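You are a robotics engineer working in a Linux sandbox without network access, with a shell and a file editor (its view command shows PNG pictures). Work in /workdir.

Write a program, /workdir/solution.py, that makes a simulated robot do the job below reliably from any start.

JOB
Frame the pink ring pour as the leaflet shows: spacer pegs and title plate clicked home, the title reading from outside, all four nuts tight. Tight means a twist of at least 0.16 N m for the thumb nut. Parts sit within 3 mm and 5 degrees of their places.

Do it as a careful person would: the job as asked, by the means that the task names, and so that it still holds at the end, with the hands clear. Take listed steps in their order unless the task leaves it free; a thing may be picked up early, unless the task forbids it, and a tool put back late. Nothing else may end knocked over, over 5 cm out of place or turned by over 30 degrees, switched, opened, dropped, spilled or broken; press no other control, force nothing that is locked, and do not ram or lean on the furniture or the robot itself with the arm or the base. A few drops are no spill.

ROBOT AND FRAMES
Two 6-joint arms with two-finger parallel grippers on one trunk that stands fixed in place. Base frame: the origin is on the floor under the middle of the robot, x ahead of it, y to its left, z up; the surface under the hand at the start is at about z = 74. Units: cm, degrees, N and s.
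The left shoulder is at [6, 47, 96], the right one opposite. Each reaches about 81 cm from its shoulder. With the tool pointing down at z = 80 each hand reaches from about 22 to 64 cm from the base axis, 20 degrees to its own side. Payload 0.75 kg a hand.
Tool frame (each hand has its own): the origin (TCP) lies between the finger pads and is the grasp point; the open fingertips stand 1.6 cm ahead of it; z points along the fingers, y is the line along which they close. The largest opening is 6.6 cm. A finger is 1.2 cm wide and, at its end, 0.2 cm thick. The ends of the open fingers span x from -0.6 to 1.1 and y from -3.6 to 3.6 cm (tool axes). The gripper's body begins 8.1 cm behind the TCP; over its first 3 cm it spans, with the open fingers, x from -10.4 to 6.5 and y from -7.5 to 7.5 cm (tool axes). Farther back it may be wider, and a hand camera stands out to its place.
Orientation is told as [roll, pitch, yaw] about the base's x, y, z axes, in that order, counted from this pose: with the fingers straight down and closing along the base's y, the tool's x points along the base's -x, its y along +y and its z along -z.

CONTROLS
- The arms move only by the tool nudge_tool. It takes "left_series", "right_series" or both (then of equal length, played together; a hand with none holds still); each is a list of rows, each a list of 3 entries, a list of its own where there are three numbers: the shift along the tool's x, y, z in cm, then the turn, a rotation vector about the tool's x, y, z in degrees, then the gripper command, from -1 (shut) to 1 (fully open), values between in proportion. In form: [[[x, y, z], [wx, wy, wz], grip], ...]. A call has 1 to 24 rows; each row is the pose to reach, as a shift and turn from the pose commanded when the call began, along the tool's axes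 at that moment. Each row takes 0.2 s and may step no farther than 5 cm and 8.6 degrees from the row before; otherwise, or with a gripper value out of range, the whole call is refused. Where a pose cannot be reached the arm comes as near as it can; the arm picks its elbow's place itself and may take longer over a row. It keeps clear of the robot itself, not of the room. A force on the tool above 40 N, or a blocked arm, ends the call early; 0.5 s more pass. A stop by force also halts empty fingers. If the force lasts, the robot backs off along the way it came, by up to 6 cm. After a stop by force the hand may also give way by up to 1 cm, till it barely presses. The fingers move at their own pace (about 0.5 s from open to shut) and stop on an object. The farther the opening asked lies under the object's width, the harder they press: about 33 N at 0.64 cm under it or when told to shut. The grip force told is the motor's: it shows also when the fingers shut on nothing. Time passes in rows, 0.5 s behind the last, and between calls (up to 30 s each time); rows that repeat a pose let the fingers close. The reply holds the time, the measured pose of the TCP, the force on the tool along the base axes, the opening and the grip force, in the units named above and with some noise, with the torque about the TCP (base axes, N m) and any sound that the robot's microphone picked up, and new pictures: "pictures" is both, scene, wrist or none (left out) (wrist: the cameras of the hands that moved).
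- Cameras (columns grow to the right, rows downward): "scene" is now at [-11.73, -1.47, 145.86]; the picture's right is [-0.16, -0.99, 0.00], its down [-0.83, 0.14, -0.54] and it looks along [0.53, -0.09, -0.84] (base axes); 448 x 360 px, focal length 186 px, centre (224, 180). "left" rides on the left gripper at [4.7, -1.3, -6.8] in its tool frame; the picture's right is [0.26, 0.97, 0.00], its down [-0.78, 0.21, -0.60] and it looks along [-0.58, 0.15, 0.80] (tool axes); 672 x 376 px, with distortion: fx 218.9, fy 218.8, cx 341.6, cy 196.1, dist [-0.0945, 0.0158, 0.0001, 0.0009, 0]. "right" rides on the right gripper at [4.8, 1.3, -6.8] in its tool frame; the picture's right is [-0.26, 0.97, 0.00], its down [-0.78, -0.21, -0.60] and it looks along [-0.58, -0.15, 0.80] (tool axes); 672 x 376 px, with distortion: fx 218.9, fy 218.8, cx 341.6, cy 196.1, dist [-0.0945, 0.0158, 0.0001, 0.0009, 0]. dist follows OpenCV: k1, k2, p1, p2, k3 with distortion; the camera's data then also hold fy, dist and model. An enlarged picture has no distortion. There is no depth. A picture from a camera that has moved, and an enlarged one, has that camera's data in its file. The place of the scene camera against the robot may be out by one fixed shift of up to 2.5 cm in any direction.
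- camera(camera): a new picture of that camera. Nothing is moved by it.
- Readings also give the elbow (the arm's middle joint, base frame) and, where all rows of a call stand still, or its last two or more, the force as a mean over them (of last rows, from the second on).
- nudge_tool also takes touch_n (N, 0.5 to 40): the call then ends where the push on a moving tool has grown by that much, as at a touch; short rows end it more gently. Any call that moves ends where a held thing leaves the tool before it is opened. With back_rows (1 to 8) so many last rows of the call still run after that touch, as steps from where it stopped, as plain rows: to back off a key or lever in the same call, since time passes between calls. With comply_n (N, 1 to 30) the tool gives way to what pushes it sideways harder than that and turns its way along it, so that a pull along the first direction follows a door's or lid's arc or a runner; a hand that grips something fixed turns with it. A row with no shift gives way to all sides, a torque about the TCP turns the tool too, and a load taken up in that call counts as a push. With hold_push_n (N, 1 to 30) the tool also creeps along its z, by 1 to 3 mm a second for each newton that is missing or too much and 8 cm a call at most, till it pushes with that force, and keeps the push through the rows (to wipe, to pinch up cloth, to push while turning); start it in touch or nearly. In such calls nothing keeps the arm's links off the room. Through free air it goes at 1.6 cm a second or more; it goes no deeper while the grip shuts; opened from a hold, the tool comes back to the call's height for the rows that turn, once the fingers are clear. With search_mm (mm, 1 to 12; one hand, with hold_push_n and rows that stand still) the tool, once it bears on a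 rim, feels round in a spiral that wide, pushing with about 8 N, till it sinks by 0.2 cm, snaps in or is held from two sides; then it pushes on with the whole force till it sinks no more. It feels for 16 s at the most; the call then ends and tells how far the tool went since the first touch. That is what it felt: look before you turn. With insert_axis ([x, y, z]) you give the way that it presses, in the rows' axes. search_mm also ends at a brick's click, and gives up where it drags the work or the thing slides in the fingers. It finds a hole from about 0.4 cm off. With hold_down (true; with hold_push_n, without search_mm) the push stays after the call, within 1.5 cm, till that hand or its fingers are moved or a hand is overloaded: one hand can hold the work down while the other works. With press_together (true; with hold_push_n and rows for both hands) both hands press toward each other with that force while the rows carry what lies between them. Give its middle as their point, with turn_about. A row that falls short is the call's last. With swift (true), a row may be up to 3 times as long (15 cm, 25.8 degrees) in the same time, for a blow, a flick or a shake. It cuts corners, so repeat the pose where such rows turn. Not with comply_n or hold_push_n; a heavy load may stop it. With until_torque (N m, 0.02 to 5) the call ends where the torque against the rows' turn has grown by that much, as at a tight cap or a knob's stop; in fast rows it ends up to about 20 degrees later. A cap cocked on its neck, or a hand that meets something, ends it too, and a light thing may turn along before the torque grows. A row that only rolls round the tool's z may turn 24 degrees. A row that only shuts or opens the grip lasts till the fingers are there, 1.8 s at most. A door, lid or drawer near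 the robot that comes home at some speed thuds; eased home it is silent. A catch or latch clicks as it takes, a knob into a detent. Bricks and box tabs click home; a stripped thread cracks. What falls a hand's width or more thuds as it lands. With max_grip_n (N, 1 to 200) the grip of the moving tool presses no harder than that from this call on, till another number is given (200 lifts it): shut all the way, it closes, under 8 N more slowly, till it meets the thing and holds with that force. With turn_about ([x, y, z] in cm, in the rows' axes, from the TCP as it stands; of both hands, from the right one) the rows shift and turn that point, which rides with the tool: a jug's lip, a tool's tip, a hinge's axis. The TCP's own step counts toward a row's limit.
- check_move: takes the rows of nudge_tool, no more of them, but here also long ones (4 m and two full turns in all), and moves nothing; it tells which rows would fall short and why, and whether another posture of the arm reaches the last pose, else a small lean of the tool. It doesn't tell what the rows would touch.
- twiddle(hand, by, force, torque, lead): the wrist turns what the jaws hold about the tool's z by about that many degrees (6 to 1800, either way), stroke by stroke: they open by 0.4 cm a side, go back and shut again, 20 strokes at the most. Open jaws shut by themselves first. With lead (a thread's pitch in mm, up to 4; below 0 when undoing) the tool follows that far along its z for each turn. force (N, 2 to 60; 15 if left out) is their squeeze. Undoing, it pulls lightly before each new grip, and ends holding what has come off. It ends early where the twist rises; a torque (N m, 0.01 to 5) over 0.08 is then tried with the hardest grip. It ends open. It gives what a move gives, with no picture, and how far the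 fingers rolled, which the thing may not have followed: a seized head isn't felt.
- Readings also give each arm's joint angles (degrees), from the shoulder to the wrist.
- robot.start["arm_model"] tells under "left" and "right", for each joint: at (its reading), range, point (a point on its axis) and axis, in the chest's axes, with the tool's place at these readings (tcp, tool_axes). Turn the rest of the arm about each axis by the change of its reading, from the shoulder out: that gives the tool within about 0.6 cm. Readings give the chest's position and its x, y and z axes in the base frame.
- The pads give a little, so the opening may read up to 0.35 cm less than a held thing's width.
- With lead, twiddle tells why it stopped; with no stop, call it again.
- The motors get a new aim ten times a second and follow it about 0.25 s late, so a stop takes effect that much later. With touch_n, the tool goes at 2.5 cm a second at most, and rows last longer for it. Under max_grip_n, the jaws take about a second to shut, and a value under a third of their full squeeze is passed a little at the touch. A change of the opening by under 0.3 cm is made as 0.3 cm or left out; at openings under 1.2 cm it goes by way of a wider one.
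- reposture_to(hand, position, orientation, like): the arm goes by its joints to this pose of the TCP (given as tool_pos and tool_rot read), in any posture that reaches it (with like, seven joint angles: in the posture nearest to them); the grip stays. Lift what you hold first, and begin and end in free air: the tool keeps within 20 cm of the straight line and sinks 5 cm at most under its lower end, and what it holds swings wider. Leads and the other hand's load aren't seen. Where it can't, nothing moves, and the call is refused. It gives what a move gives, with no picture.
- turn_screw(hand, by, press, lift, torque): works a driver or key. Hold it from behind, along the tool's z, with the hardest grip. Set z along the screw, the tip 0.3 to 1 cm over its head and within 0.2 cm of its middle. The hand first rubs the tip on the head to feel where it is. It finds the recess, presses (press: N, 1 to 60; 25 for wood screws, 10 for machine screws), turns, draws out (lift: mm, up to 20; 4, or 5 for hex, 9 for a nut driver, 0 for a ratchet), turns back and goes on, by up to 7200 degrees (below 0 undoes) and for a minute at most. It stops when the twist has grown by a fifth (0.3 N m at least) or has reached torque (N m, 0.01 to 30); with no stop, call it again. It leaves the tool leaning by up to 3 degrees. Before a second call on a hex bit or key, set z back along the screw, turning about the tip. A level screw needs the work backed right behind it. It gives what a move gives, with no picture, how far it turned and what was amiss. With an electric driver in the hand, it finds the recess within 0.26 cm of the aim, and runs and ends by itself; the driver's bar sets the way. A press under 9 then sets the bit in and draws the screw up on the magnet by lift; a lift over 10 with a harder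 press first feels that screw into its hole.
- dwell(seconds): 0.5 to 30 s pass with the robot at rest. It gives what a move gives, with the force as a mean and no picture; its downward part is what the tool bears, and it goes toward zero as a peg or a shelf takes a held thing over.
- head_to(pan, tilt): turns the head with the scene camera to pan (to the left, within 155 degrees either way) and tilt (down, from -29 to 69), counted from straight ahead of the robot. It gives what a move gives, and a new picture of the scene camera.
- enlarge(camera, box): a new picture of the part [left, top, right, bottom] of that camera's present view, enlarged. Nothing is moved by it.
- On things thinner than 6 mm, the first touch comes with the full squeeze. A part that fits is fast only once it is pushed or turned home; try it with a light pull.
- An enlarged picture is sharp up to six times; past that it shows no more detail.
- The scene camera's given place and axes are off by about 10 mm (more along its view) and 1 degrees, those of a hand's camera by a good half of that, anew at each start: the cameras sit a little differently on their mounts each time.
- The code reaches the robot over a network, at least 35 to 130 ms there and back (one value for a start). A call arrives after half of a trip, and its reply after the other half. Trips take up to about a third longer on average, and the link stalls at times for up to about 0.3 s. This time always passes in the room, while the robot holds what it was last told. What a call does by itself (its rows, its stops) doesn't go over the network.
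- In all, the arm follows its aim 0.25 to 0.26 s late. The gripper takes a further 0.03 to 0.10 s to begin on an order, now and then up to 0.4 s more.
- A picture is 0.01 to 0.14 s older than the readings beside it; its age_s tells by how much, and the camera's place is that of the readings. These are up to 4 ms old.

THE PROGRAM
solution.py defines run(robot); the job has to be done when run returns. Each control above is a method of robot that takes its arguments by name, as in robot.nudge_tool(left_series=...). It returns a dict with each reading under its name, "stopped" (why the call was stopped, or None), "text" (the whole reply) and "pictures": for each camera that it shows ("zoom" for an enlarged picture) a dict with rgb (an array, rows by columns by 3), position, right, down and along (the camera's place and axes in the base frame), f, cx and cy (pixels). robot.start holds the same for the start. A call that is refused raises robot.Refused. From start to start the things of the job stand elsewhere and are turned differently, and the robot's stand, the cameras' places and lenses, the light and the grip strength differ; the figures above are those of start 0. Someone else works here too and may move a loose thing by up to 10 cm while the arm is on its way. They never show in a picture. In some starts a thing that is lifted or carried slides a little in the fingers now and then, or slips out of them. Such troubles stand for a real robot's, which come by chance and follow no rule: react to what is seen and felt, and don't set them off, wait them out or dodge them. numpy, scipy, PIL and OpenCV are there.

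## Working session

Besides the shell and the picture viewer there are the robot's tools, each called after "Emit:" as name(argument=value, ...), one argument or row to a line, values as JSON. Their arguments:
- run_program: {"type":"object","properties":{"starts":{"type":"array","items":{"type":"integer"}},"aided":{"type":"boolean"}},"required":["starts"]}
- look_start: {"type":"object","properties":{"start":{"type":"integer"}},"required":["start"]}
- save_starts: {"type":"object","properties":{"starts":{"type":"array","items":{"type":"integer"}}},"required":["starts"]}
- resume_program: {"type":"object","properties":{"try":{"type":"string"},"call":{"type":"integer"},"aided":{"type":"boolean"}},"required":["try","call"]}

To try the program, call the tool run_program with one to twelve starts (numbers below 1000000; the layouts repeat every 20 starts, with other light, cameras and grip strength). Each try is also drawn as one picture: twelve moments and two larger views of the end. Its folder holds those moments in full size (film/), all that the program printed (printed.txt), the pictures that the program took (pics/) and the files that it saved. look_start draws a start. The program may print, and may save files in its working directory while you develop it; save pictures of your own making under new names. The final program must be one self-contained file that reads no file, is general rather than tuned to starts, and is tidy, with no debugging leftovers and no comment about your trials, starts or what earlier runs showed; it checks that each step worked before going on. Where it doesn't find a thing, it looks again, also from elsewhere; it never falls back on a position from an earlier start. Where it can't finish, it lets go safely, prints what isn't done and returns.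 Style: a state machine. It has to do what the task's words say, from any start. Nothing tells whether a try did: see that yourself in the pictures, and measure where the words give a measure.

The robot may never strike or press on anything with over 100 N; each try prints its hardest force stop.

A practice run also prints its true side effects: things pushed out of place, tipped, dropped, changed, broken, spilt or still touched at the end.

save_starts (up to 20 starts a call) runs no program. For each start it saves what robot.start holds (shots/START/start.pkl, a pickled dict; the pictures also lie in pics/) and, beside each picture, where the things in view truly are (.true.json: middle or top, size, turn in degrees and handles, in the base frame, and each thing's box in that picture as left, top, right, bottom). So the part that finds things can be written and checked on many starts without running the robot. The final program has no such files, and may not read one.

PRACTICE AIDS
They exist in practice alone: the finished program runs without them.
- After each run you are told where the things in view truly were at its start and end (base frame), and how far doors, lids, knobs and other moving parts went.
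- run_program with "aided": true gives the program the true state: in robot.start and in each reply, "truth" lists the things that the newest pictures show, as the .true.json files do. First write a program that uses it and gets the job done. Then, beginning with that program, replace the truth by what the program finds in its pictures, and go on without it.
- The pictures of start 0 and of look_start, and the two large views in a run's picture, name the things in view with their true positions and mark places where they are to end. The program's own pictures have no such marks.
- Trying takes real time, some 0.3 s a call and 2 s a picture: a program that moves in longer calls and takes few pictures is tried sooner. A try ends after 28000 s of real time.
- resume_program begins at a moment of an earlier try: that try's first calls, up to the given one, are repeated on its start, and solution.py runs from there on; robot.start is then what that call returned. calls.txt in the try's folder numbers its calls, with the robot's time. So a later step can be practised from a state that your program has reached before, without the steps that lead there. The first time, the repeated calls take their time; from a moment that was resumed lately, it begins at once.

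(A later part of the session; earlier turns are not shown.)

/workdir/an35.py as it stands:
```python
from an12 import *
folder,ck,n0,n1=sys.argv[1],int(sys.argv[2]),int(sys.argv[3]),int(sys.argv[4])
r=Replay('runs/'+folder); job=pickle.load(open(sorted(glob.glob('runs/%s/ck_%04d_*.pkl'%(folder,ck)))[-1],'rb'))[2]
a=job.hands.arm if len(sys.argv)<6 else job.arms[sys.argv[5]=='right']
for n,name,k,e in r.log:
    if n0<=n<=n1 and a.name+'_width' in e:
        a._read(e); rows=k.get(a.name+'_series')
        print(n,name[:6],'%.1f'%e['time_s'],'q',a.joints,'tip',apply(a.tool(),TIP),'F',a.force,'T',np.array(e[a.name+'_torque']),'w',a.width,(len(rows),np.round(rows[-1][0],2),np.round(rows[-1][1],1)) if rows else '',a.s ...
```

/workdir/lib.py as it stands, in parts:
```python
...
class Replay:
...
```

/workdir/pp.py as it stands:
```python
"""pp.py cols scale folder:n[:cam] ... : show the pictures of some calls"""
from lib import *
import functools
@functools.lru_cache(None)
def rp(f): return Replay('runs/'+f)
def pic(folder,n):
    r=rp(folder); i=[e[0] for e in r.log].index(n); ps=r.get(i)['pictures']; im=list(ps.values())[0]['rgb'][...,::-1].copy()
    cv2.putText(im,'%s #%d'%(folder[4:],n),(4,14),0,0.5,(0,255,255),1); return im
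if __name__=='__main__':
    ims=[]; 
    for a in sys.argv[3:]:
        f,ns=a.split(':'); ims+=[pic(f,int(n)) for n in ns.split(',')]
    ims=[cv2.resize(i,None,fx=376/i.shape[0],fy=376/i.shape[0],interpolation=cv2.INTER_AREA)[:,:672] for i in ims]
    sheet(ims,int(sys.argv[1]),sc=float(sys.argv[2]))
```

```bash
cd /workdir && cat src/i_turning.py && cat src/k_job.py
```

```text
# ---------------------------------------------------------------------------- turning the frame

class Turner:
    """The frame's far side is out of reach, so the frame is turned on the board by one of its mounted rails."""

    def __init__(self, hands):
        self.hands, self.bench = hands, hands.bench
        self.dead_ends = []  # places of seats to which no part could be brought
        self.tried = []  # where the frame was to be brought since a seat was last filled

    def seat_cost(self, seat, back, fetching):
        """How awkward it is to fill a seat while the frame lies at `back`. `fetching` has each arm's cost for that."""
        best = np.inf
        for arm, fetch in zip(self.hands.arms, fetching):
            if arm.stretch(back @ seat.pose @ holding(UP)) < 6:
                tools = [(cost, back @ seat.pose @ spin @ hold) for cost, _, hold in seat.kind.mounting
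                         for spin in seat.kind.turns]
                best = min(best, fetch + min(cost + arm.strain(T) + arm.stretch(T) for cost, T in tools))
        return best

    def fetching(self, kind):
        """What it costs each arm to get a part of some kind, at worst by way of the other arm."""
        ways = [cheapest(self.hands.way(arm, thing, None, kind.mounting) for thing in self.bench.things(kind))
                for arm in self.hands.arms]
        return [min(way.cost / 2 if way else np.inf, 4 + kind.size / 8) for way in ways]

    def plan(self, seats):
        """The frame pose from which to fill the next of some seats, and that seat. A second one in reach counts too."""
        bench, options = self.bench, []
        fetching = {kind: self.fetching(kind) for kind in {seat.kind for seat in seats}}
        stations = [bench.station(yaw_of(bench.home) + yaw) for yaw in range(0, 360, 15)]
        stations += [bench.drawn_out(T, *way) for T in stations for way in ((130, 8), (-130, 8), (-100, 14))]
        for back in [bench.back] + (stations + [bench.home] if self.handles() else []):
            costs = np.array([self.seat_cost(seat, back, fetching[seat.kind]) for seat in seats])
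            costs += [4 * sum(near(back @ seat.pose, T, 2.5, 15) for T in self.dead_ends) for seat in seats]
            swing = wrap(yaw_of(back) - yaw_of(bench.back))
            effort = 2.5 + abs(swing) / 90 + 0.1 * (swing > 0) + distance(back, stations[0]) / 10
            effort += 2 * sum(near(back, T, 2, 10) for T in self.tried)
            second = np.minimum(np.sort(costs)[1:2], 4).sum() / 2
            options.append((costs.min() + second + effort * (back is not bench.back), back, seats[costs.argmin()]))
        return min(options, key=lambda option: option[0])[1:]

    def handles(self):
        return [seat for seat in LOWER_SEATS + UPPER_SEATS if not self.bench.open_seats([seat])]

    def route(self, goal):
        """Poses of the frame, close together, from where it is to a goal."""
        start, poses = self.bench.back, []
        stations = [self.bench.station(yaw_of(T)) for T in (start, goal)] if angle_between(start, goal) > 10 else []
        corners = [start] + [T for T in stations if not near(T, start, 2.2, 1)] + [goal]
        for a, b in zip(corners, corners[1:]):
            n = int(max(distance(a, b) / 0.7, angle_between(a, b) / 4)) + 1
            poses += [between(a, b, (i + 1) / n) for i in range(n)]
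        return poses

    def in_the_way(self):
        """The things that the turning frame would hit, but for those that were looked for there in vain."""
        return [thing for thing in self.bench.loose if self.bench.sweep_gap(thing.kind, thing.pose) < 0.1
                and sum(distance(thing.pose, T @ shift(*TIP)) < 2.5 for T in self.hands.failures) < 2]

    def _best_grip(self, route):
        """The arm, the rail and the hold (in the frame's axes) that get farthest along a route, and how far that is."""
        bench, best = self.bench, (-np.inf, None)
        for seat in self.handles():
            if seat.kind is DRILLED_RAILS and not bench.open_seats([PLATE_SEAT]):
                holds = [hold for hold in seat.kind.holds if abs(apply(hold[2], TIP)[0]) > 4]
            else:
                holds = seat.kind.holds
            grips = [(cost, seat.pose @ spin @ hold) for cost, _, hold in holds for spin in seat.kind.turns]
            for arm in self.hands.arms:
                costs = self.hands.costs(arm, [bench.back @ grip for _, grip in grips], 2.4, Thing(seat.kind, None))
                for (own_cost, grip), cost in zip(grips, costs):
                    n = 0
                    while cost < np.inf and n < len(route) and arm.slack(route[n] @ grip) > 9:
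                        n += 1
                    score = 0.6 * n + 4 * (n == len(route)) - cost - own_cost / 2
                    if n > 1 and score > best[0]:
                        best = score, arm, seat, grip, n
        if best[1] is None:
            raise Setback("no hand can turn the frame")
        return best[1:]

    def _lead(self, poses):
        """Lead the gripped frame through a few poses. Tells whether it followed.

        The rail twists between the fingers, so the hold is taken afresh from where the head last saw the frame.
        """
        arm, bench = self.hands.arm, self.bench
        path = [T @ inverse(bench.back) @ arm.goal for T in poses]
        if min(map(arm.slack, path)) < 3:
            return False
        carried = inverse(arm.tool()) @ bench.back
        arm.follow(path, rest=1)
        bench.back = levelled(arm.tool() @ carried, bench.home[2, 3])
        bench.watch(arm)
        return near(bench.back, poses[-1], 2.6, 12) and arm.width < 2.65

    def drag(self, goal):
        """Take the frame toward a goal, as far as one grip allows."""
        hands, bench, route = self.hands, self.bench, self.route(goal)
        arm, seat, grip, count = self._best_grip(route)
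        hands.use(arm)
        arm.set_opening(2.4 + seat.kind.spare)
        hands.go(bench.back @ grip @ shift(z=-4))
        expected = bench.back
        bench.locate(arm, arm.look())
        if not near(expected, bench.back, 1.5, 5):
            return
        hands.grasp(bench.seen_back @ grip, 2.4, "rail")
        arm.move(shift(z=0.25) @ arm.goal)
        cuts = [0, *range(2, count, 4), count]
        if all(self._lead(route[a:b]) for a, b in zip(cuts, cuts[1:])):
            for _ in range(2):
                if not near(bench.back, route[count - 1], 0.6, 2.5):
                    self._lead([between(bench.back, route[count - 1], share) for share in (0.5, 1)])
        along = seat.pose[:3, 0]
        slip = (apply(inverse(bench.back) @ arm.tool(), TIP) - apply(grip, TIP)) @ along
        arm.move(bench.back @ shift(*slip * along + seat.outward(0.45)) @ grip, 0.5, rest=1)
        arm.open_to(2.4 + seat.kind.spare)
        arm.withdraw(4)
        bench.watch(arm)


# ---------------------------------------------------------------------------- the state machine

class Job:
    """Each state is a method that does one step, checks it, and returns the next state."""

    MOST_STEPS, MOST_SETBACKS = 400, 40

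    def __init__(self, robot):
        self.robot, self.overview = robot, Overview(robot)
        self.arms = Arm(robot, "left"), Arm(robot, "right")
        self.bench = self.hands = self.turner = self.fitter = None
        self.seat = None  # the seat that is being filled
        self.place = None  # where on the frame the held part is to go
        self.placed = False  # whether a part lies on the seat, not yet found to be fast
        self.seen = None  # how that part was last seen, in the seat's axes
        self.origin = None  # where the picture was taken from
        self.station = None  # where the frame is being brought
        self.steps = self.setbacks = self.tries = self.doubts = self.searches = self.homeward = 0

    def run(self, state):
        while state and self.steps < self.MOST_STEPS and self.setbacks < self.MOST_SETBACKS:
            state = self.step(state)
        self.finish()

    def step(self, state):
        self.steps += 1
        try:
            return state()
        except (Setback, self.robot.Refused, np.linalg.LinAlgError) as setback:
            print(f"{state.__name__}: {setback}")
            self.setbacks += 1
            return self.recover if self.bench else self.prepare

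    # getting ready

    def prepare(self):
        """Find the frame back, and learn from it where the hands truly are."""
        for arm in self.arms:
            arm.resync()
            arm.park()
        pan, tilt = HEAD_AIMS[self.setbacks % len(HEAD_AIMS)]
        self.robot.head_to(pan=pan, tilt=tilt)
        first = self.overview.find_back()
        calibration = Calibration(self.arms, first)
        for arm in self.arms:
            used = calibration.learn(arm)
            arm.park()
            if used < 5:
                raise Setback(f"the {arm.name} hand hardly sees the frame back")
        last = self.overview.find_back()
        if np.linalg.norm(np.subtract(*self.overview.wide.pixels([first[:3, 3], last[:3, 3]]))) > 0.6:
            raise Setback("the frame back has moved")
        self.bench = Bench(self.overview, calibration.back, last)
        self.hands = Hands(self.arms, self.bench)
        self.turner, self.fitter = Turner(self.hands), Fitter(self.hands)
        return self.survey

    def survey(self):
        for arm in self.arms:
            arm.park()
        self.bench.survey()
        return self.choose

    def search(self):
        """A part is missing: look again with the head, and then over the whole board with the hands."""
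        bench, self.searches = self.bench, self.searches + 1
        if self.searches > 4:
            return None
        self.survey()
        points = [apply(bench.board, (x + 2 * self.searches, side * y, 0))
                  for x, side in ((-15, 1), (-2, -1)) for y in range(-30, 31, 12)]
        if self.seat:
            points.insert(0, apply(bench.back @ self.seat.pose, (0, 0, -2)))
        for point in points:
            if self.missing():
                self.hands.look_for(self.missing(), point)
        return self.choose

    # deciding

    def due(self):
        """The open seats of the leaflet's present step."""
        return next(filter(None, map(self.bench.open_seats, STEPS)), [])

    def missing(self):
        """The kinds of which fewer parts are known than that step needs."""
        kinds = [seat.kind for seat in self.due()]
        return {kind for kind in kinds if len(self.bench.things(kind)) < kinds.count(kind)}

    def choose(self):
        self.tries = 0
        if any(not self.searches or not self.bench.things(kind) for kind in self.missing()):
            return self.search
        if any(thing.has_fallen() for thing in self.bench.loose):
            return self.stand_up
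        if PAINTING_SEAT in self.due():
            self.seat = PAINTING_SEAT
            return self.take_painting
        if self.due():
            self.station, self.seat = self.turner.plan(self.due())
            return self.take if self.station is self.bench.back else self.make_room
        self.station, self.homeward = self.bench.home, self.homeward + 1
        return None if near(self.bench.back, self.station, 4, 25) or self.homeward > 2 else self.turn_frame

    # moving the frame and the parts about

    def make_room(self):
        """Put aside what the turning frame would hit."""
        self.survey()
        for thing in self.turner.in_the_way():
            _, spot = self.hands.best_spot(thing)
            if spot is not None:
                return self.shift_to(thing, spot, self.make_room)
        return self.turn_frame

    def turn_frame(self):
        self.tries += 1
        self.turner.drag(self.station)
        if self.tries < 6 and not near(self.bench.back, self.station, 0.8 + 0.5 * self.tries, 3 + 3 * self.tries):
            return self.turn_frame
        self.turner.tried.append(self.station)
        return self.choose

    def stand_up(self):
        """Swing a part that has fallen over toward upright, and let it settle."""
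        hands, thing = self.hands, next(thing for thing in self.bench.loose if thing.has_fallen())
        way = hands.best_righting(thing)
        if way is None:
            thing.remembered = False
            hands.failures.append(thing.pose @ holding((0, 0, 0)))
            raise Setback(f"no hand reaches the fallen {thing.kind.name}")
        target = hands.fetch(thing, way.target, thing.kind.rolling)
        if target is None:
            return self.choose
        hands.set_down(target)
        thing.remembered = thing.has_fallen()
        return self.survey

    def relay(self):
        """No hand can bring a part to the seat from where it lies, so one is first put where a hand can."""
        place = self.bench.back @ self.seat.pose
        options = [(*self.hands.best_spot(thing, place), thing) for thing in self.bench.things(self.seat.kind)]
        _, spot, thing = min(options, key=lambda option: option[0])
        if spot is None:
            self.turner.dead_ends.append(place)
            for thing in self.bench.things(self.seat.kind):
                self.hands.inspect(thing)
            raise Setback(f"no {thing.kind.name} can be brought to its seat")
        return self.shift_to(thing, spot, self.take)

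    def shift_to(self, thing, spot, then):
        target = self.hands.fetch(thing, spot, thing.kind.holds)
        if target is None:
            self.hands.failures.append(thing.pose @ holding((0, 0, 0)))
            return self.choose
        self.hands.set_down(target)
        return then

    # filling a seat

    def take(self):
        hands, kind = self.hands, self.seat.kind
        place = self.bench.back @ self.seat.pose
        ways = [hands.best_way(thing, place, kind.mounting) for thing in self.bench.things(kind)]
        way = cheapest(way for way in ways if way and self.bench.is_over_frame(way.thing)) or cheapest(ways)
        if way is None:
            return self.relay
        target = hands.fetch(way.thing, place, kind.mounting)
        if target is None:
            return self.choose
        self.place, self.tries = inverse(self.bench.back) @ target, 0
        return self.insert

    def take_painting(self):
        thing = self.bench.things(PAINTINGS)[0]
        self.fitter.take_painting(thing)
        self.place = self.seat.pose
        if not self.bench.is_over_frame(thing):
            self.origin = thing.pose
        return self.insert

    def insert(self):
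        self.placed, self.tries = True, self.tries + 1
        if self.fitter.insert(self.place):
            self.tries = 0
            return self.verify
        if self.tries < 3:
            return self.insert
        self.hands.failures.append(self.hands.arm.goal)
        self.placed = False
        raise Setback(f"the {self.seat.kind.name} does not go in")

    def verify(self):
        """Look at the seat, and tell from what is seen and what was felt whether it is done."""
        hands, bench, seat, kind = self.hands, self.bench, self.seat, self.seat.kind
        middle = (bench.back @ seat.pose)[:3, 3]
        in_view = self.tries == 0 and kind is not PAINTINGS and distance(hands.arm.goal, pose(None, middle)) < 9
        wide = hands.arm.look() if in_view else hands.look_from(middle, 7 if kind.small else 13)
        self.seen, self.tries = self.fitter.measure(seat, wide), self.tries + 1
        caught, done = self.fitter.judge(kind, self.seen)
        self.doubts = 0 if caught else self.doubts + 1
        if done:
            bench.filled.append(seat)
            self.placed, self.searches, self.doubts, self.turner.tried = False, 0, 0, []
            return self.choose
        if caught and self.tries < {PAINTINGS: 3, PEGS: 5}.get(kind, 12):
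            return self.fasten
        if not caught and self.doubts < (3 if self.seen is None else 2):
            hands.failures.append(hands.arm.goal)
            return self.verify
        self.placed, self.doubts = False, 0
        if self.seen is None:
            raise Setback(f"the {kind.name} is not on its seat")
        if kind is NUTS and caught and self.seen[2, 3] < 0.6:
            return None
        bench.loose.append(Thing(kind, bench.seen_back @ seat.pose @ self.seen, True))
        return self.choose

    def fasten(self):
        kind, seen = self.seat.kind, self.bench.seen_back @ self.seat.pose @ self.seen
        if kind is NUTS:
            self.fitter.tighten(seen, self.seen[2, 3])
        elif kind is PAINTINGS:
            self.fitter.nudge_painting(seen)
        else:
            self.fitter.press(kind, seen)
        return self.verify

    # setbacks and the end

    def recover(self):
        """Get the hand clear and empty, and find out how things stand."""
        self.empty_hand()
        return self.verify if self.placed else self.survey

    def empty_hand(self):
        """A held part is put back on the board, unless it may be caught on its seat."""
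        hands, arm = self.hands, self.hands.arm
        thing, hands.thing = hands.thing, None
        if thing and self.placed:
            away = np.linalg.norm((inverse(self.bench.back @ self.seat.pose) @ arm.tool() @ hands.held)[:3, 3])
            thing, self.placed = thing if away > 1.1 else None, away < 4
        if thing is None or arm.width < 0.8:
            if arm.tool()[2, 3] < CARRY_HEIGHT - 2:
                arm.open_to(WIDEST if tilt_of(arm.goal) < 125 else arm.width + 0.8)
                arm.withdraw()
            arm.resync()
            return
        if arm.tool()[2, 3] < CARRY_HEIGHT:
            arm.move(shift(z=4) @ arm.goal, 0.8, rest=2)
        arm.resync()
        hands.thing, self.placed = thing, False
        if thing.kind is PAINTINGS:
            hands.carry(self.origin @ propped(19), 1.5)
            self.fitter.lay_painting(shift(z=-0.4) @ self.origin)
        else:
            hands.put_down()

    def finish(self):
        for _ in range(3):
            try:
                if self.bench:
                    self.empty_hand()
                for arm in self.arms:
                    arm.park()
                break
            except (Setback, self.robot.Refused) as setback:
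                print(f"finish: {setback}")
        undone = [seat.kind.name for seat in (self.bench.open_seats(SEATS) if self.bench else SEATS)]
        print("Not done: " + ", ".join(undone) + "." if undone else "The picture is framed.")


def run(robot):
    job = Job(robot)
    job.run(job.prepare)
```

```bash
cd /workdir && cat src/g_bench.py src/h_hands.py
```

```text
# ---------------------------------------------------------------------------- what lies where

PIVOT, SWEEP = (1.4, 1.3), 15.6  # where on the board the frame can be turned, and the radius that this takes


class Bench:
    """What is known of the work board: the frame, which of its seats are filled, and the loose things."""

    def __init__(self, overview, back, seen_back):
        self.overview = overview
        self.home = self.back = self.seen_back = back
        self.filled, self.loose = [], []
        overview.correction = back @ inverse(seen_back)
        self.board = back @ shift(z=-BACK_HEIGHT)
        self._find_board()

    def _fit_board(self, pictures, freedom, least):
        """The board's pose, if it is found, from at least so many guesses round where it was."""
        fits = []
        for x, y in sorted(np.ndindex(9, 9), key=lambda step: np.hypot(step[0] - 4, step[1] - 4)):
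            guess = self.board @ shift(2.5 * (x - 4), 2.5 * (y - 4))
            fits.append(Fit(pictures, BOARD + RACKS, guess, freedom, (16, 12, 8, 5, 3, 2), [(SLAB, self.back)]))
            best = best_fit(fits)
            if best.quality > 0.6 and len(fits) >= least:
                return best.pose
        return None

    def _find_board(self):
        """Fit the board. Being wide, it also tells the head camera's slant better than the frame back does."""
        pictures = self._tiles()
        board = self._fit_board(pictures, (3, 3, 1, 2, 2, 3), 1)
        if board is not None:
            guess = slide_to_edges(pictures[1], BACK, board @ levelled(inverse(board) @ self.back, BACK_HEIGHT), 12)
            change = self.back @ inverse(Fit(pictures, BACK, guess, (2, 2, 0.01, 0.01, 0.01, 3)).pose)
            self.board = levelled(change @ board, self.board[2, 3])
            self.overview.correction = change @ self.overview.correction

    def _tiles(self):
        return [self.overview.look(self.board @ shift(z=1), (-21, y - 17), (17, y + 17)) for y in (-31, 0, 31)]

    def frame(self):
        """The shape of the frame as far as it is built."""
        covered = PAINTING_SEAT in self.filled
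        seats = [seat for seat in self.filled if not (covered and seat.kind is PEGS)]
        parts = [solid.placed(seat.pose) for seat in seats for solid in seat.kind.shape]
        return SLAB + STUDS + ([] if covered else GROMMETS) + parts

    def open_seats(self, seats):
        return [seat for seat in seats if seat not in self.filled]

    def ground(self):
        return [(BOARD + TABLE, self.board), (SLAB, self.back)]

    def obstacles(self, but=None):
        return ([(RACKS + BARS + LEAFLET, self.board), (self.frame()[len(SLAB):], self.back)]
                + [thing.solid() for thing in self.loose if thing is not but])

    def screens(self, but=None):
        """What may hide a thing from a camera."""
        return [(RACKS, self.board), (self.frame(), self.back)] + [
            thing.solid() for thing in self.loose if thing is not but and not thing.kind.small]

    def station(self, yaw):
        """The frame's pose on the spot where it can be turned."""
        return flat(*apply(self.board, (*PIVOT, BACK_HEIGHT)), yaw)

    def drawn_out(self, station, azimuth, farthest):
        """The frame's pose when it is drawn from a station in some direction, as far as there is room."""
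        rim = np.array([(x, y, -0.7) for x in np.linspace(-11, 11, 23) for y in np.linspace(-11, 11, 23)
                        if max(abs(x), abs(y)) > 10.9])
        poses = [shift(*rot_z(azimuth) @ [way, 0, 0]) @ station for way in range(farthest + 1)]
        others = [(RACKS + BARS, self.board)] + [thing.solid() for thing in self.loose
                                                 if self.sweep_gap(thing.kind, thing.pose) > 0.1]
        rims = np.array([apply(T, rim) for T in poses])
        blocked = (least_gap(rims, others) < 0.9) | (apply(inverse(self.board), rims)[..., 0].min(1) < BOARD[0].low[0])
        return poses[max(np.r_[blocked, True].argmax() - 1, 0)]

    def sweep_gap(self, kind, T):
        return np.hypot(*(apply(T, kind.footprint) - self.station(0)[:3, 3])[:, :2].T).min() - SWEEP

    def free_spots(self, thing):
        """Level places on the board for a thing, clear of the other things and of the turning frame."""
        kind = thing.kind
        yaws = (0,) if len(kind.turns) > 2 else range(0, 360 // len(kind.turns), 45)
        spots = [self.board @ flat(x, y, kind.rest, yaw)
                 for x in np.arange(-16.4, 9, 2.4) for y in np.arange(-35, 36, 1.5) for yaw in yaws]
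        feet = np.array([apply(T, kind.footprint) for T in spots])
        local = apply(inverse(self.board), feet)[..., :2]
        inside = (local > BOARD[0].low[:2] + 0.6) & (local < BOARD[0].high[:2] - 0.6)
        clear = least_gap(feet, self.obstacles(thing) + [(SLAB, self.back), (SLAB, self.home)]) > 1.3
        return [T for T, free in zip(spots, inside.all((1, 2)) & clear) if free and self.sweep_gap(kind, T) > 1]

    def watch(self, arm=None, others=()):
        """Find the frame with the head's camera: first where it was, then farther and farther off.

        Gives the picture, or None if the frame is not to be seen in it.
        """
        picture = self.overview.look(shift(*self.back[:3, 3]), (-16, -17), (20, 17))
        picture.blockers = [(hand_solids(arm.width) + [HOUSING], arm.tool())] if arm else []
        shape, freedom = self.frame(), (1.5, 1.5, 0.02, 0.1, 0.1, 3)
        best = Fit([picture], shape, self.back, freedom, others=others)
        tries = [(0.76, 24, yaw) for yaw in (0, -5, 5, -12, 12)] + [(0.6, 130, yaw) for yaw in range(-42, 43, 7)]
        for enough, reach, yaw in tries:
            if best.quality < enough:
                guess = slide_to_edges(picture, shape, self.back @ flat(0, 0, 0, yaw), reach, others)
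                best = max(best, Fit([picture], shape, guess, freedom, others=others),
                           key=lambda fit: fit.quality * (fit.count > 100))
        if best.quality < 0.55 or best.count <= 100:
            return None
        self.back = self.seen_back = levelled(best.pose, self.home[2, 3])
        return picture

    def locate(self, arm, wide, others=()):
        """Find where the frame is for a hand, in its picture. Gives the head's pictures of it, tied to that view."""
        picture, shape = self.watch(arm, others), self.frame()
        fits = [Fit([wide], shape, guess, (0.3, 0.3, 0.1, 0.3, 0.3, 0.6), others=others)
                for guess in (self.back, slide_to_edges(wide, shape, self.back, 14, others))]
        fits = [fit for fit in fits if fit.quality > 0.45 and near(fit.pose, self.back, 0.6 if picture else 2, 2.5)]
        self.seen_back = best_fit(fits).pose if fits else self.back
        if picture is None:
            return []
        picture.camera = self.seen_back @ inverse(self.back) @ picture.camera
        return [picture]

    def things(self, kind):
        return [thing for thing in self.loose if thing.kind is kind]

    def spot_things(self, pictures):
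        """The loose things in some pictures, as far as seats are open for them."""
        built, found = [(self.frame()[len(SLAB):], self.back)], []
        if self.open_seats([PAINTING_SEAT]):
            found += find_painting(pictures, self.board, built)
        if self.open_seats(LOWER_SEATS + UPPER_SEATS):
            found += find_rails(pictures, self.board, [(RACKS, self.board), (self.frame(), self.back)]
                                + [thing.solid() for thing in found])
        hiding = built + [thing.solid() for thing in found]
        for thing in Map(pictures, self.board, 1.0, hiding).small_things(self.back, self.open_seats(NUT_SEATS)):
            if self.is_over_frame(thing):
                picture = facing(pictures, thing.pose)
                thing.pose[:3, 3] = picture.on_level(picture.pixels(thing.pose[:3, 3]), thing.pose[2, 3] + BACK_HEIGHT)
            found.append(thing)
        return [thing for thing in found if any(seat.kind is thing.kind for seat in self.open_seats(SEATS))]

    def spot_on_frame(self, pictures):
        """The small things that lie on top of the frame, away from its studs."""
        found = Map(pictures, self.board, BACK_HEIGHT + RAIL_HEIGHT + 1, ()).small_things(self.back)
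        return [thing for thing in found if self.is_over_frame(thing)
                and all(distance(thing.pose, self.back @ seat.pose) > 1.2 for seat in NUT_SEATS)]

    def is_over_frame(self, thing):
        return abs(apply(inverse(self.back), thing.pose[:3, 3])[:2]).max() < 11

    def is_new(self, thing):
        return all(distance(thing.pose, other.pose) > 1.9 for other in self.things(thing.kind))

    def survey(self):
        """Find the frame and the board, and list the loose things, with the head's camera."""
        if self.watch() is None:
            raise Setback("the frame is not to be seen")
        pictures = self._tiles()
        board = self._fit_board(pictures, (3, 3, 0.02, 0.1, 0.1, 3), 9)
        if board is not None:
            self.board = levelled(board, self.board[2, 3])
        self.loose = [thing for thing in self.loose if thing.remembered]
        self.loose += list(filter(self.is_new, self.spot_things(pictures)))


# ---------------------------------------------------------------------------- taking and setting down

CARRY_HEIGHT = 85.5


class Way:
    """How an arm takes a thing and where it brings it: a tool pose, and the pose of the thing at the end."""

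    def __init__(self, cost, arm, thing, width, pick, target):
        self.cost, self.arm, self.thing, self.width, self.pick, self.target = cost, arm, thing, width, pick, target


def cheapest(ways):
    return min(filter(None, ways), key=lambda way: way.cost, default=None)


class Hands:
    """The skills that all parts need: choosing a grip, taking a part, and bringing it over its place.

    One hand works at a time. `arm` is that one, `thing` what it holds, and `held` that thing's pose in the tool.
    `failures` are tool poses at which something went wrong, so that the next try is made in another way.
    """

    def __init__(self, arms, bench):
        self.arms, self.bench, self.arm = arms, bench, arms[0]
        self.thing, self.held, self.failures = None, None, []

    # choosing

    def doubt(self, T):
        """A cost for the failures at or near a tool pose."""
        tip = T @ shift(*TIP)
        return sum(1 + 3 * (angle_between(T, F) < 35) for F in self.failures if distance(tip, F @ shift(*TIP)) < 2.5)

    @contextmanager
    def trying(self, T):
        """Count a setback in what follows as a failure at this tool pose."""
        self.failures.append(T)
        yield
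        self.failures.pop()

    def costs(self, arm, tools, width, thing):
        """The cost of each of some tool poses: awkward joints, and fingers close to other things."""
        costs, spare = np.array([arm.strain(T) for T in tools]), thing.kind.spare
        usable = np.flatnonzero(costs < np.inf)
        if len(usable):
            hand = np.r_[hand_points(width + spare), hand_points(width)[:12]]
            points = np.array([apply(tools[i], hand) for i in usable])
            gap = least_gap(points, self.bench.obstacles(thing), spare - 0.3)
            floor = least_gap(points, self.bench.ground(), 0.3)
            crowding = 12 * (spare - 0.3 - gap) ** 2 + 8 * (0.3 - floor)
            costs[usable] += np.where((gap < -0.15) | (floor < -0.05), np.inf, crowding)
            costs[usable] += [self.doubt(tools[i]) for i in usable]
        return costs

    def way(self, arm, thing, place, holds):
        """The best way for this arm to bring a thing to a place (None: only to take it), if there is one."""
        kind, best = thing.kind, None
        for own_cost, width, hold in sorted(holds, key=lambda hold: hold[0]):
            limit = best.cost if best else np.inf
            if own_cost > limit:
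                break
            picks = [thing.pose @ spin @ hold for spin in kind.turns]
            costs = self.costs(arm, picks, width, thing) + [angle_between(arm.goal, T) / 200 for T in picks]
            cost, pick, target = own_cost + costs.min(), picks[costs.argmin()], None
            if place is not None and cost < limit:
                costs = self.costs(arm, [shift(z=0.2) @ place @ spin @ hold for spin in kind.turns], width, thing)
                cost += costs.min()
                target = place @ kind.turns[costs.argmin()] @ hold @ inverse(pick) @ thing.pose
            if cost < limit:
                best = Way(cost, arm, thing, width, pick, target)
        return best

    def best_way(self, thing, place, holds):
        return cheapest(self.way(arm, thing, place, holds) for arm in self.arms)

    def best_spot(self, thing, place=None):
        """Where to put a thing down so that it is out of the way, and easily brought to a place from there."""
        kind, best = thing.kind, (np.inf, None)
        first = self.best_way(thing, None, kind.holds)
        if first is None:
            return best
        arms = [first.arm]
        if place is not None:
            arms.append(min(self.arms, key=lambda arm: arm.stretch(place @ holding(UP))))

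        def bother(T):
            reaches = [np.hypot(*(T[:3, 3] - arm.shoulder)[:2]) for arm in arms]
            return sum((reach / 50) ** 4 for reach in reaches) + distance(T, thing.pose) / 40

        for tried, spot in enumerate(sorted(self.bench.free_spots(thing), key=bother)[:40]):
            if tried >= 24 // len(kind.turns) + 2 and best[0] < 8:
                break
            there = self.best_way(thing, spot, kind.holds)
            onward = there and self.best_way(Thing(kind, spot), place, kind.mounting)
            if onward and max(there.cost, onward.cost) < best[0]:
                best = max(there.cost, onward.cost), spot
        return best

    def best_righting(self, thing):
        """The way to where a fallen thing rights itself or, failing that, to where it can be righted from."""
        kind, spots = thing.kind, sorted(self.bench.free_spots(thing), key=lambda T: distance(T, thing.pose))
        spots = spots[:len(spots) // 2 + 1:len(spots) * len(kind.righting[0]) // 64 + 1]

        def way(thing, spots, stage):
            return cheapest(self.best_way(thing, spot @ T, kind.rolling) for spot in spots for T in kind.righting[stage]
                            if stage == 0 or way(Thing(kind, spot @ T), [spot], stage - 1))

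        return next(filter(None, (way(thing, spots, stage) for stage in range(len(kind.righting)))), None)

    # looking

    def use(self, arm):
        """Get the other arm out of the way."""
        self.arm = arm
        for other in self.arms:
            if other is not arm:
                other.park()

    def go(self, goal, height=CARRY_HEIGHT):
        self.arm.travel(goal, height if distance(self.arm.goal, goal) > 4 else 0, rest=3)

    def look_from(self, point, away, arms=None):
        """Bring a hand's camera to see a point, with the tool `away` from it."""
        options = []
        for arm in arms or self.arms:
            outward = heading(point - arm.shoulder)
            for tilt in (0, 12, 24, 36):
                for spin in range(-90, 91, 30):
                    R = lean(outward, tilt) @ rot_z(outward + spin) @ TOOL_DOWN
                    T = pose(R, point - away * R[:, 2])
                    options.append((arm.strain(T) + tilt / 12 + self.doubt(T) + 2 * (arm is not self.arm), arm, T))
        cost, arm, T = min(options, key=lambda option: option[0])
        if cost == np.inf:
            raise Setback("no hand can look there")
        self.use(arm)
        self.go(T)
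        return arm.look()

    def view(self, wide, thing):
        if not thing.kind.small:
            return [wide]
        return [wide, self.arm.look_closer(wide, thing.pose[:3, 3], thing.kind.size + 1.5)]

    def inspect(self, thing):
        """Take a close look at a thing, and keep in mind how it lies."""
        wide = self.look_from(thing.pose[:3, 3], 8)
        fit = examine(thing, self.view(wide, thing), self.bench.screens(thing))
        thing.pose, thing.remembered = fit.pose if fit.quality >= SURE else thing.pose, fit.quality >= SURE

    def look_for(self, kinds, point):
        """Look round a point with a hand, and list the things of some kinds that were not known yet."""
        bench = self.bench
        for arm in self.arms:
            arm.set_opening(WIDEST)
        wide = self.look_from(point, 10)
        for thing in bench.spot_things([wide]) + bench.spot_on_frame([wide]):
            if thing.kind in kinds and bench.is_new(thing):
                fit = examine(thing, self.view(wide, thing), bench.screens())
                if fit.quality >= SURE and bench.is_new(Thing(thing.kind, fit.pose)):
                    bench.loose.append(Thing(thing.kind, fit.pose, True))

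    # taking

    def fetch(self, thing, place, holds):
        """Take a thing so that it can be brought to a place. Gives its pose there, or None if no hand can do that."""
        way = self.best_way(thing, place, holds)
        for looks in range(3):
            if way is None:
                break
            self.use(way.arm)
            self.arm.set_opening(min(way.width + thing.kind.spare + 1, WIDEST))
            with self.trying(way.pick):
                self.go(way.pick @ shift(z=-6))
                fit = examine(thing, self.view(self.arm.look(), thing), self.bench.screens(thing))
                if fit.quality < SURE:
                    thing.remembered = False
                    raise Setback(f"the {thing.kind.name} is not where it was seen")
            thing.pose = fit.pose
            before, way = way, self.best_way(thing, place, holds)
            thing.remembered = way is None
            if way and way.arm is before.arm and (looks == 2 or angle_between(before.pick, way.pick) < 20):
                self.arm.set_opening(way.width + thing.kind.spare)
                if angle_between(before.pick, way.pick) > 8:
                    self.go(way.pick @ shift(z=-4))
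                self.grasp(way.pick, way.width, thing.kind.name)
                self.lift(thing, inverse(self.arm.tool()) @ thing.pose, shift(z=2) @ way.pick)
                return way.target
        return None

    def reach_round(self, goal, name):
        self.arm.move(goal @ shift(z=-1.7), 1.2, rest=2)
        if self.arm.line_up(goal, axis=-goal[:3, 2], tolerance=0.12, spin_tolerance=2) > 0.45:
            self.arm.move(goal @ shift(z=-2), 0.8)
            raise Setback(f"the fingers do not get down round the {name}")

    def shut_on(self, width, name):
        self.arm.open_to(0)
        if abs(self.arm.width - width + 0.12) > 0.3:
            raise Setback(f"the fingers missed the {name}")

    def grasp(self, goal, width, name):
        with self.trying(goal):
            self.reach_round(goal, name)
            self.shut_on(width, name)

    def lift(self, thing, held, goal):
        self.thing, self.held, thing.remembered = thing, held, False
        self.bench.loose.remove(thing)
        self.arm.move(goal, 0.9)

    def check_hold(self, view):
        """See how the thing sits in the fingers. Tells whether it could be seen there."""
        thing, kind = self.thing, self.thing.kind

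        def likelihood(fit):
            return fit.quality - np.linalg.norm((fit.pose - thing.pose)[:3, 3]) / 4

        fit = max((Fit(view[-1:] if kind.small else view, kind.shape, thing.pose, kind.held, reaches)
                   for reaches in ((12, 8, 5, 3, 3), (6, 4, 3, 3))), key=likelihood)
        if fit.quality < 0.65:
            fit = max(fit, examine(thing, view, (), 3 * np.array(kind.held)), key=likelihood)
        if fit.quality >= 0.5:
            thing.pose, self.held = fit.pose, inverse(view[0].tool) @ fit.pose
        return fit.quality >= 0.5

    # bringing

    def carry(self, target, height):
        """Carry the thing to a height over its target. Gives the hand's view of it."""
        clear = CARRY_HEIGHT + (2.5 if self.thing.kind is PAINTINGS else 0)
        self.go(shift(z=height) @ target @ inverse(self.held), clear)
        self.thing.pose = self.arm.tool() @ self.held
        return self.view(self.arm.look(), self.thing)

    def hover(self, place, height):
        """Carry the thing to above a place on the frame and measure both afresh. Gives the target and the view."""
        bench = self.bench
        for _ in range(2):
            expected = bench.back
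            view = self.carry(expected @ place, height)
            overhead = bench.locate(self.arm, view[0], [self.thing.solid()])
            if near(expected, bench.back, 1.5, 5):
                break
        if not self.check_hold(view if self.thing.kind.small else view + overhead):
            raise Setback(f"the {self.thing.kind.name} is not to be seen in the fingers")
        return bench.seen_back @ place, view

    def height_over(self, target):
        """How far the fingertips are above where they will be when the thing is at its target."""
        return apply(self.arm.tool(), TIP)[2] - apply(target @ inverse(self.held), TIP)[2]

    def bring(self, target, height, step=0.5):
        """Move the held thing to a height over its target."""
        self.arm.move(shift(z=height) @ target @ inverse(self.held), step, rest=2)

    def line_up(self, target, height, point=(0, 0, 0), spin_tolerance=1.5):
        """Ease the held thing down to a height over its target, with one point of it right over its place."""
        self.bring(target, max(self.height_over(target) - 0.35, height + 0.3))
        self.arm.line_up(shift(z=height) @ target @ inverse(self.held), apply(self.held, point),
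                         spin_tolerance=spin_tolerance)

    def feel_down(self, target, until, rubbing):
        """Lower the held thing to a height over its target, and rub it about where it catches. Gives its height."""
        arm, height, stuck = self.arm, self.height_over(target), 0
        while height > until and stuck < 3:
            if rubbing or stuck:
                arm.rub(0.35 + 0.15 * stuck, 0.35)
            else:
                arm.move(shift(z=-0.5) @ arm.goal, 0.2, rest=1)
            before, height = height, self.height_over(target)
            stuck = stuck + 1 if height > before - 0.17 else 0
        return height

    def let_go(self):
        arm, spare = self.arm, self.thing.kind.spare
        self.thing = None
        if arm.brace.any():
            arm.push(np.zeros(3), rest=0)
        arm.open_to(arm.width + spare + 0.1)
        arm.withdraw()

    def set_down(self, target):
        thing = self.thing
        self.check_hold(self.carry(target, 1.4))
        self.line_up(target, 0.25, spin_tolerance=5)
        self.bring(target, -0.3, 0.25)
        self.let_go()
        thing.pose = target
        self.bench.loose.append(thing)

    def put_down(self):
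        """Set the held thing on the nearest free spot that its present hold allows, at worst from a little above."""
        thing, arm = self.thing, self.arm
        spots = self.bench.free_spots(thing)
        spots.sort(key=lambda T: distance(T, arm.goal) + 9 * arm.stretch(T @ holding(UP)))
        for height, most in ((0, 5), (0.6, 9), (1.3, np.inf)):
            for spot in spots:
                targets = [shift(z=height) @ spot @ spin for spin in thing.kind.turns]
                costs = self.costs(arm, [shift(z=0.2) @ T @ inverse(self.held) for T in targets], arm.width, thing)
                if costs.min() < most:
                    return self.set_down(targets[costs.argmin()])
        raise Setback(f"there is no room for the {thing.kind.name}")
```

```bash
cd /workdir && python3 pp.py 3 0.8 053_start47:679,683,687,689,693,696 2>&1 | tail -3; ls runs/053_start47 | tail -30 | tr '\n' ' '; python3 an35.py 053_start47 676 676 703 right 2>&1 | tail -32 | cut -c1-220
```

```text
    r=rp(folder); i=[e[0] for e in r.log].index(n); ps=r.get(i)['pictures']; im=list(ps.values())[0]['rgb'][...,::-1].copy()
                                                                                ~~~~~~~~~~~~~~~~~^^^
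IndexError: list index out of range
f_0293_held1.jpg f_0312_tip0.jpg f_0312_tip1.jpg f_0379_ex0.jpg f_0389_held0.jpg f_0389_held1.jpg f_0406_tip0.jpg f_0406_tip1.jpg f_0416_ex0.jpg f_0426_held0.jpg f_0426_held1.jpg f_0438_tip0.jpg f_0438_tip1.jpg f_0513_ex0.jpg f_0523_held0.jpg f_0523_held1.jpg f_0538_tip0.jpg f_0538_tip1.jpg f_0547_ex0.jpg f_0565_ex0.jpg f_0577_held0.jpg f_0590_ex0.jpg f_0651_ex0.jpg film film.png log.pkl out.txt pics printed.txt solution.py 677 nudge_ 1092.1 q [  37.86   35.3    82.01    2.23   62.05 -107.56] tip [ 44.64 -16.88  81.51] F [-6.2 -4.5  0.7] T [ 0.01 -0.06 -0.06] w 3.22 (7, array([ 0.26, -0.14,  1.23]), array([-1.1, -0.7,  0.3])) 
680 nudge_ 1094.2 q [  37.86   37.26   83.09    2.29   58.68 -107.59] tip [ 44.67 -16.82  79.34] F [1.5 0.6 2.3] T [-0.08  0.04  0.06] w 3.22 (4, array([-0.15,  0.51,  2.61]), array([-0.4, -0. ,  0.6])) 
681 nudge_ 1095.4 q [  37.88   38.3    83.31    2.32   57.43 -107.53] tip [ 44.67 -16.79  78.35] F [1.1 1.4 2. ] T [-0.09  0.03  0.06] w 3.22 (3, array([0.04, 0.02, 0.95]), array([-0.,  0.,  0.])) 
682 nudge_ 1096.7 q [  37.85   38.87   83.48    2.38   56.59 -107.62] tip [ 44.69 -16.78  77.79] F [0.9 1.5 2. ] T [-0.07  0.06  0.07] w 3.22 (3, array([0.02, 0.01, 0.46]), array([-0.,  0.,  0.])) 
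683 nudge_ 1097.9 q [  37.84   39.05   83.69    2.39   56.2  -107.65] tip [ 44.66 -16.82  77.54] F [ 0.2 -0.1  3.6] T [-0.06  0.01  0.08] w 3.22 (3, array([0.01, 0.01, 0.3 ]), array([-0.,  0.,  0.])) 
684 nudge_ 1099.1 q [  37.81   39.06   83.76    2.43   56.02 -107.6 ] tip [ 44.68 -16.81  77.5 ] F [0.5 0.5 2.1] T [0.05 0.21 0.08] w 2.32 (2, array([0., 0., 0.]), array([0., 0., 0.])) 
685 nudge_ 1100.2 q [  37.76   39.07   83.76    2.5    56.13 -107.49] tip [ 44.65 -16.86  77.49] F [ 5.6  4.9 -3.5] T [ 0.12 -0.12  0.14] w 2.32 (1, array([ 0.06, -0.4 , -1.39]), array([ 1.2,  0.3, -0.1])) 
686 nudge_ 1101.4 q [ 38.01  38.19  85.32   1.69  55.41 -99.92] tip [ 44.29 -17.21  77.56] F [12.   3.4 -6.2] T [-0.04  0.08  0.66] w 2.39 (3, array([-1.6 ,  0.25, -0.03]), array([ 0.1, -0. ,  7.5])) 
688 nudge_ 1104.0 q [ 42.1   37.73  86.23   0.56  55.49 -74.22] tip [ 41.86 -15.22  77.56] F [ 9.7 -1.6 -3.9] T [-0.01 -0.14  1.03] w 3.02 (6, array([-4.03,  0.03,  0.17]), array([-0.2, -0.2, 21.2])) 
690 nudge_ 1112.4 q [ 41.7   37.11  87.24   2.08  54.27 -81.67] tip [ 41.77 -15.11  77.63] F [ 5.9  6.  -4.4] T [-0.01  0.01  0.31] w 2.75 (6, array([ 2.44, -0.44,  0.09]), array([ 0.,  0., -6.])) 
691 nudge_ 1113.6 q [ 41.54  37.04  87.49   2.48  54.23 -81.67] tip [ 41.67 -15.21  77.57] F [ 6.5  5.2 -2.2] T [-0.05  0.04  0.07] w 3.17 (2, array([0., 0., 0.]), array([0., 0., 0.])) 
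692 nudge_ 1115.7 q [ 41.48  33.23  86.31   2.58  59.9  -81.5 ] tip [ 41.5  -15.4   81.27] F [-0.5 -1.1 -3.6] T [ 0.05 -0.07  0.03] w 3.15 (7, array([-0.27, -0.36, -4.27]), array([ 0.4, -0.2, -0.2])) 
694 nudge_ 1127.7 q [34.66 37.45 79.13  1.67 50.53  2.51] tip [ 50.47 -16.    81.43] F [0.9 1.1 2.1] T [-0.06  0.06  0.06] w 3.15 (19, array([ 5.99, -6.33,  1.45]), array([ 8.8, -7.8, 89.9])) 
697 nudge_ 1138.2 q [34.53 40.17 79.07  1.75 47.96  2.37] tip [ 50.71 -15.95  79.07] F [-5.2 -3.   1.8] T [-0.08  0.11  0.05] w 3.15 (4, array([-0.44, -0.06,  2.02]), array([ 0. , -0.7,  0.1])) 
698 nudge_ 1139.4 q [34.54 40.97 78.63  1.71 47.31  2.48] tip [ 50.94 -15.79  78.6 ] F [-6.2 -4.8  4. ] T [-0.03  0.13  0.06] w 3.15 (3, array([ 0.01, -0.03,  0.82]), array([ 0., -0.,  0.])) 
699 nudge_ 1140.7 q [34.53 41.22 78.21  1.72 47.08  2.36] tip [ 51.17 -15.64  78.59] F [-6.4 -4.7  9. ] T [0.02 0.18 0.13] w 3.15 (3, array([ 0.16, -0.11,  0.57]), array([ 0.3,  0.4, -0. ])) 
700 nudge_ 1141.9 q [34.56 41.45 77.75  1.55 47.61  2.62] tip [ 51.2  -15.64  78.58] F [-8.9 -4.7 13.8] T [0.18 0.16 0.13] w 3.17 (3, array([ 0.35, -0.11,  0.53]), array([0.3, 1. , 0.1])) 
701 nudge_ 1143.2 q [34.67 41.86 76.9   1.17 48.67  2.9 ] tip [ 51.22 -15.63  78.56] F [-10.2  -6.1  17.9] T [0.2  0.3  0.14] w 3.17 (3, array([ 0.35, -0.09,  0.52]), array([ 0.2,  1. , -0.1])) 
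702 nudge_ 1144.4 q [34.44 41.91 76.88  1.96 48.63  1.96] tip [ 51.22 -15.62  78.52] F [-14.   -8.3  22.9] T [0.17 0.45 0.26] w 3.15 (3, array([-0.  , -0.04,  0.51]), array([-0.5,  0.1, -0.2])) 
703 nudge_ 1146.0 q [34.41 40.05 78.82  1.33 50.86  2.32] tip [ 50.13 -16.66  79.12] F [ 7.1  4.7 -1.9] T [ 0.03 -0.03  0.05] w 3.15 (5, array([-0.02,  0.2 , -4.26]), array([-0.1, -0.6, -0.2])) 
```

```bash
cd /workdir && python3 - <<'E'
from lib import *
r=Replay('runs/053_start47')
for e in r.log:
    if 670<=e[0]<=712 and e[1]!='nudge_tool': print(e[0],e[1],str(e[2])[:100])
E
tail -30 runs/053_start47/printed.txt | cut -c1-200 | head -5
```

```text
670 enlarge {'camera': 'scene', 'box': [192, 149, 289, 221]}
672 enlarge {'camera': 'scene', 'box': [196, 146, 292, 217]}
676 enlarge {'camera': 'scene', 'box': [193, 151, 291, 224]}
678 camera {'camera': 'right'}
679 enlarge {'camera': 'scene', 'box': [193, 151, 291, 224]}
687 enlarge {'camera': 'scene', 'box': [195, 150, 293, 222]}
689 enlarge {'camera': 'scene', 'box': [194, 149, 291, 221]}
693 enlarge {'camera': 'scene', 'box': [194, 149, 291, 221]}
695 camera {'camera': 'right'}
696 enlarge {'camera': 'scene', 'box': [194, 149, 291, 221]}
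706 reposture_to {'hand': 'right', 'position': [49.41051900168644, -16.857166453558182, 88.38452164062348], 'orientat
708 enlarge {'camera': 'scene', 'box': [194, 149, 291, 221]}
709 reposture_to {'hand': 'right', 'position': [26.214627293735166, -46.216657918268886, 102.59997932072497], 'orient
710 enlarge {'camera': 'scene', 'box': [194, 149, 291, 221]}
711 reposture_to {'hand': 'right', 'position': [26.065093946036594, -46.22609349507913, 102.5859054656184], 'orientat
712 enlarge {'camera': 'scene', 'box': [194, 149, 291, 221]}
END steps 91 setbacks 13 t 1243 filled 10
```

```bash
cd /workdir && python3 pp.py 3 0.8 053_start47:678,679,687,689,695,710
```

```text
(no output)
```

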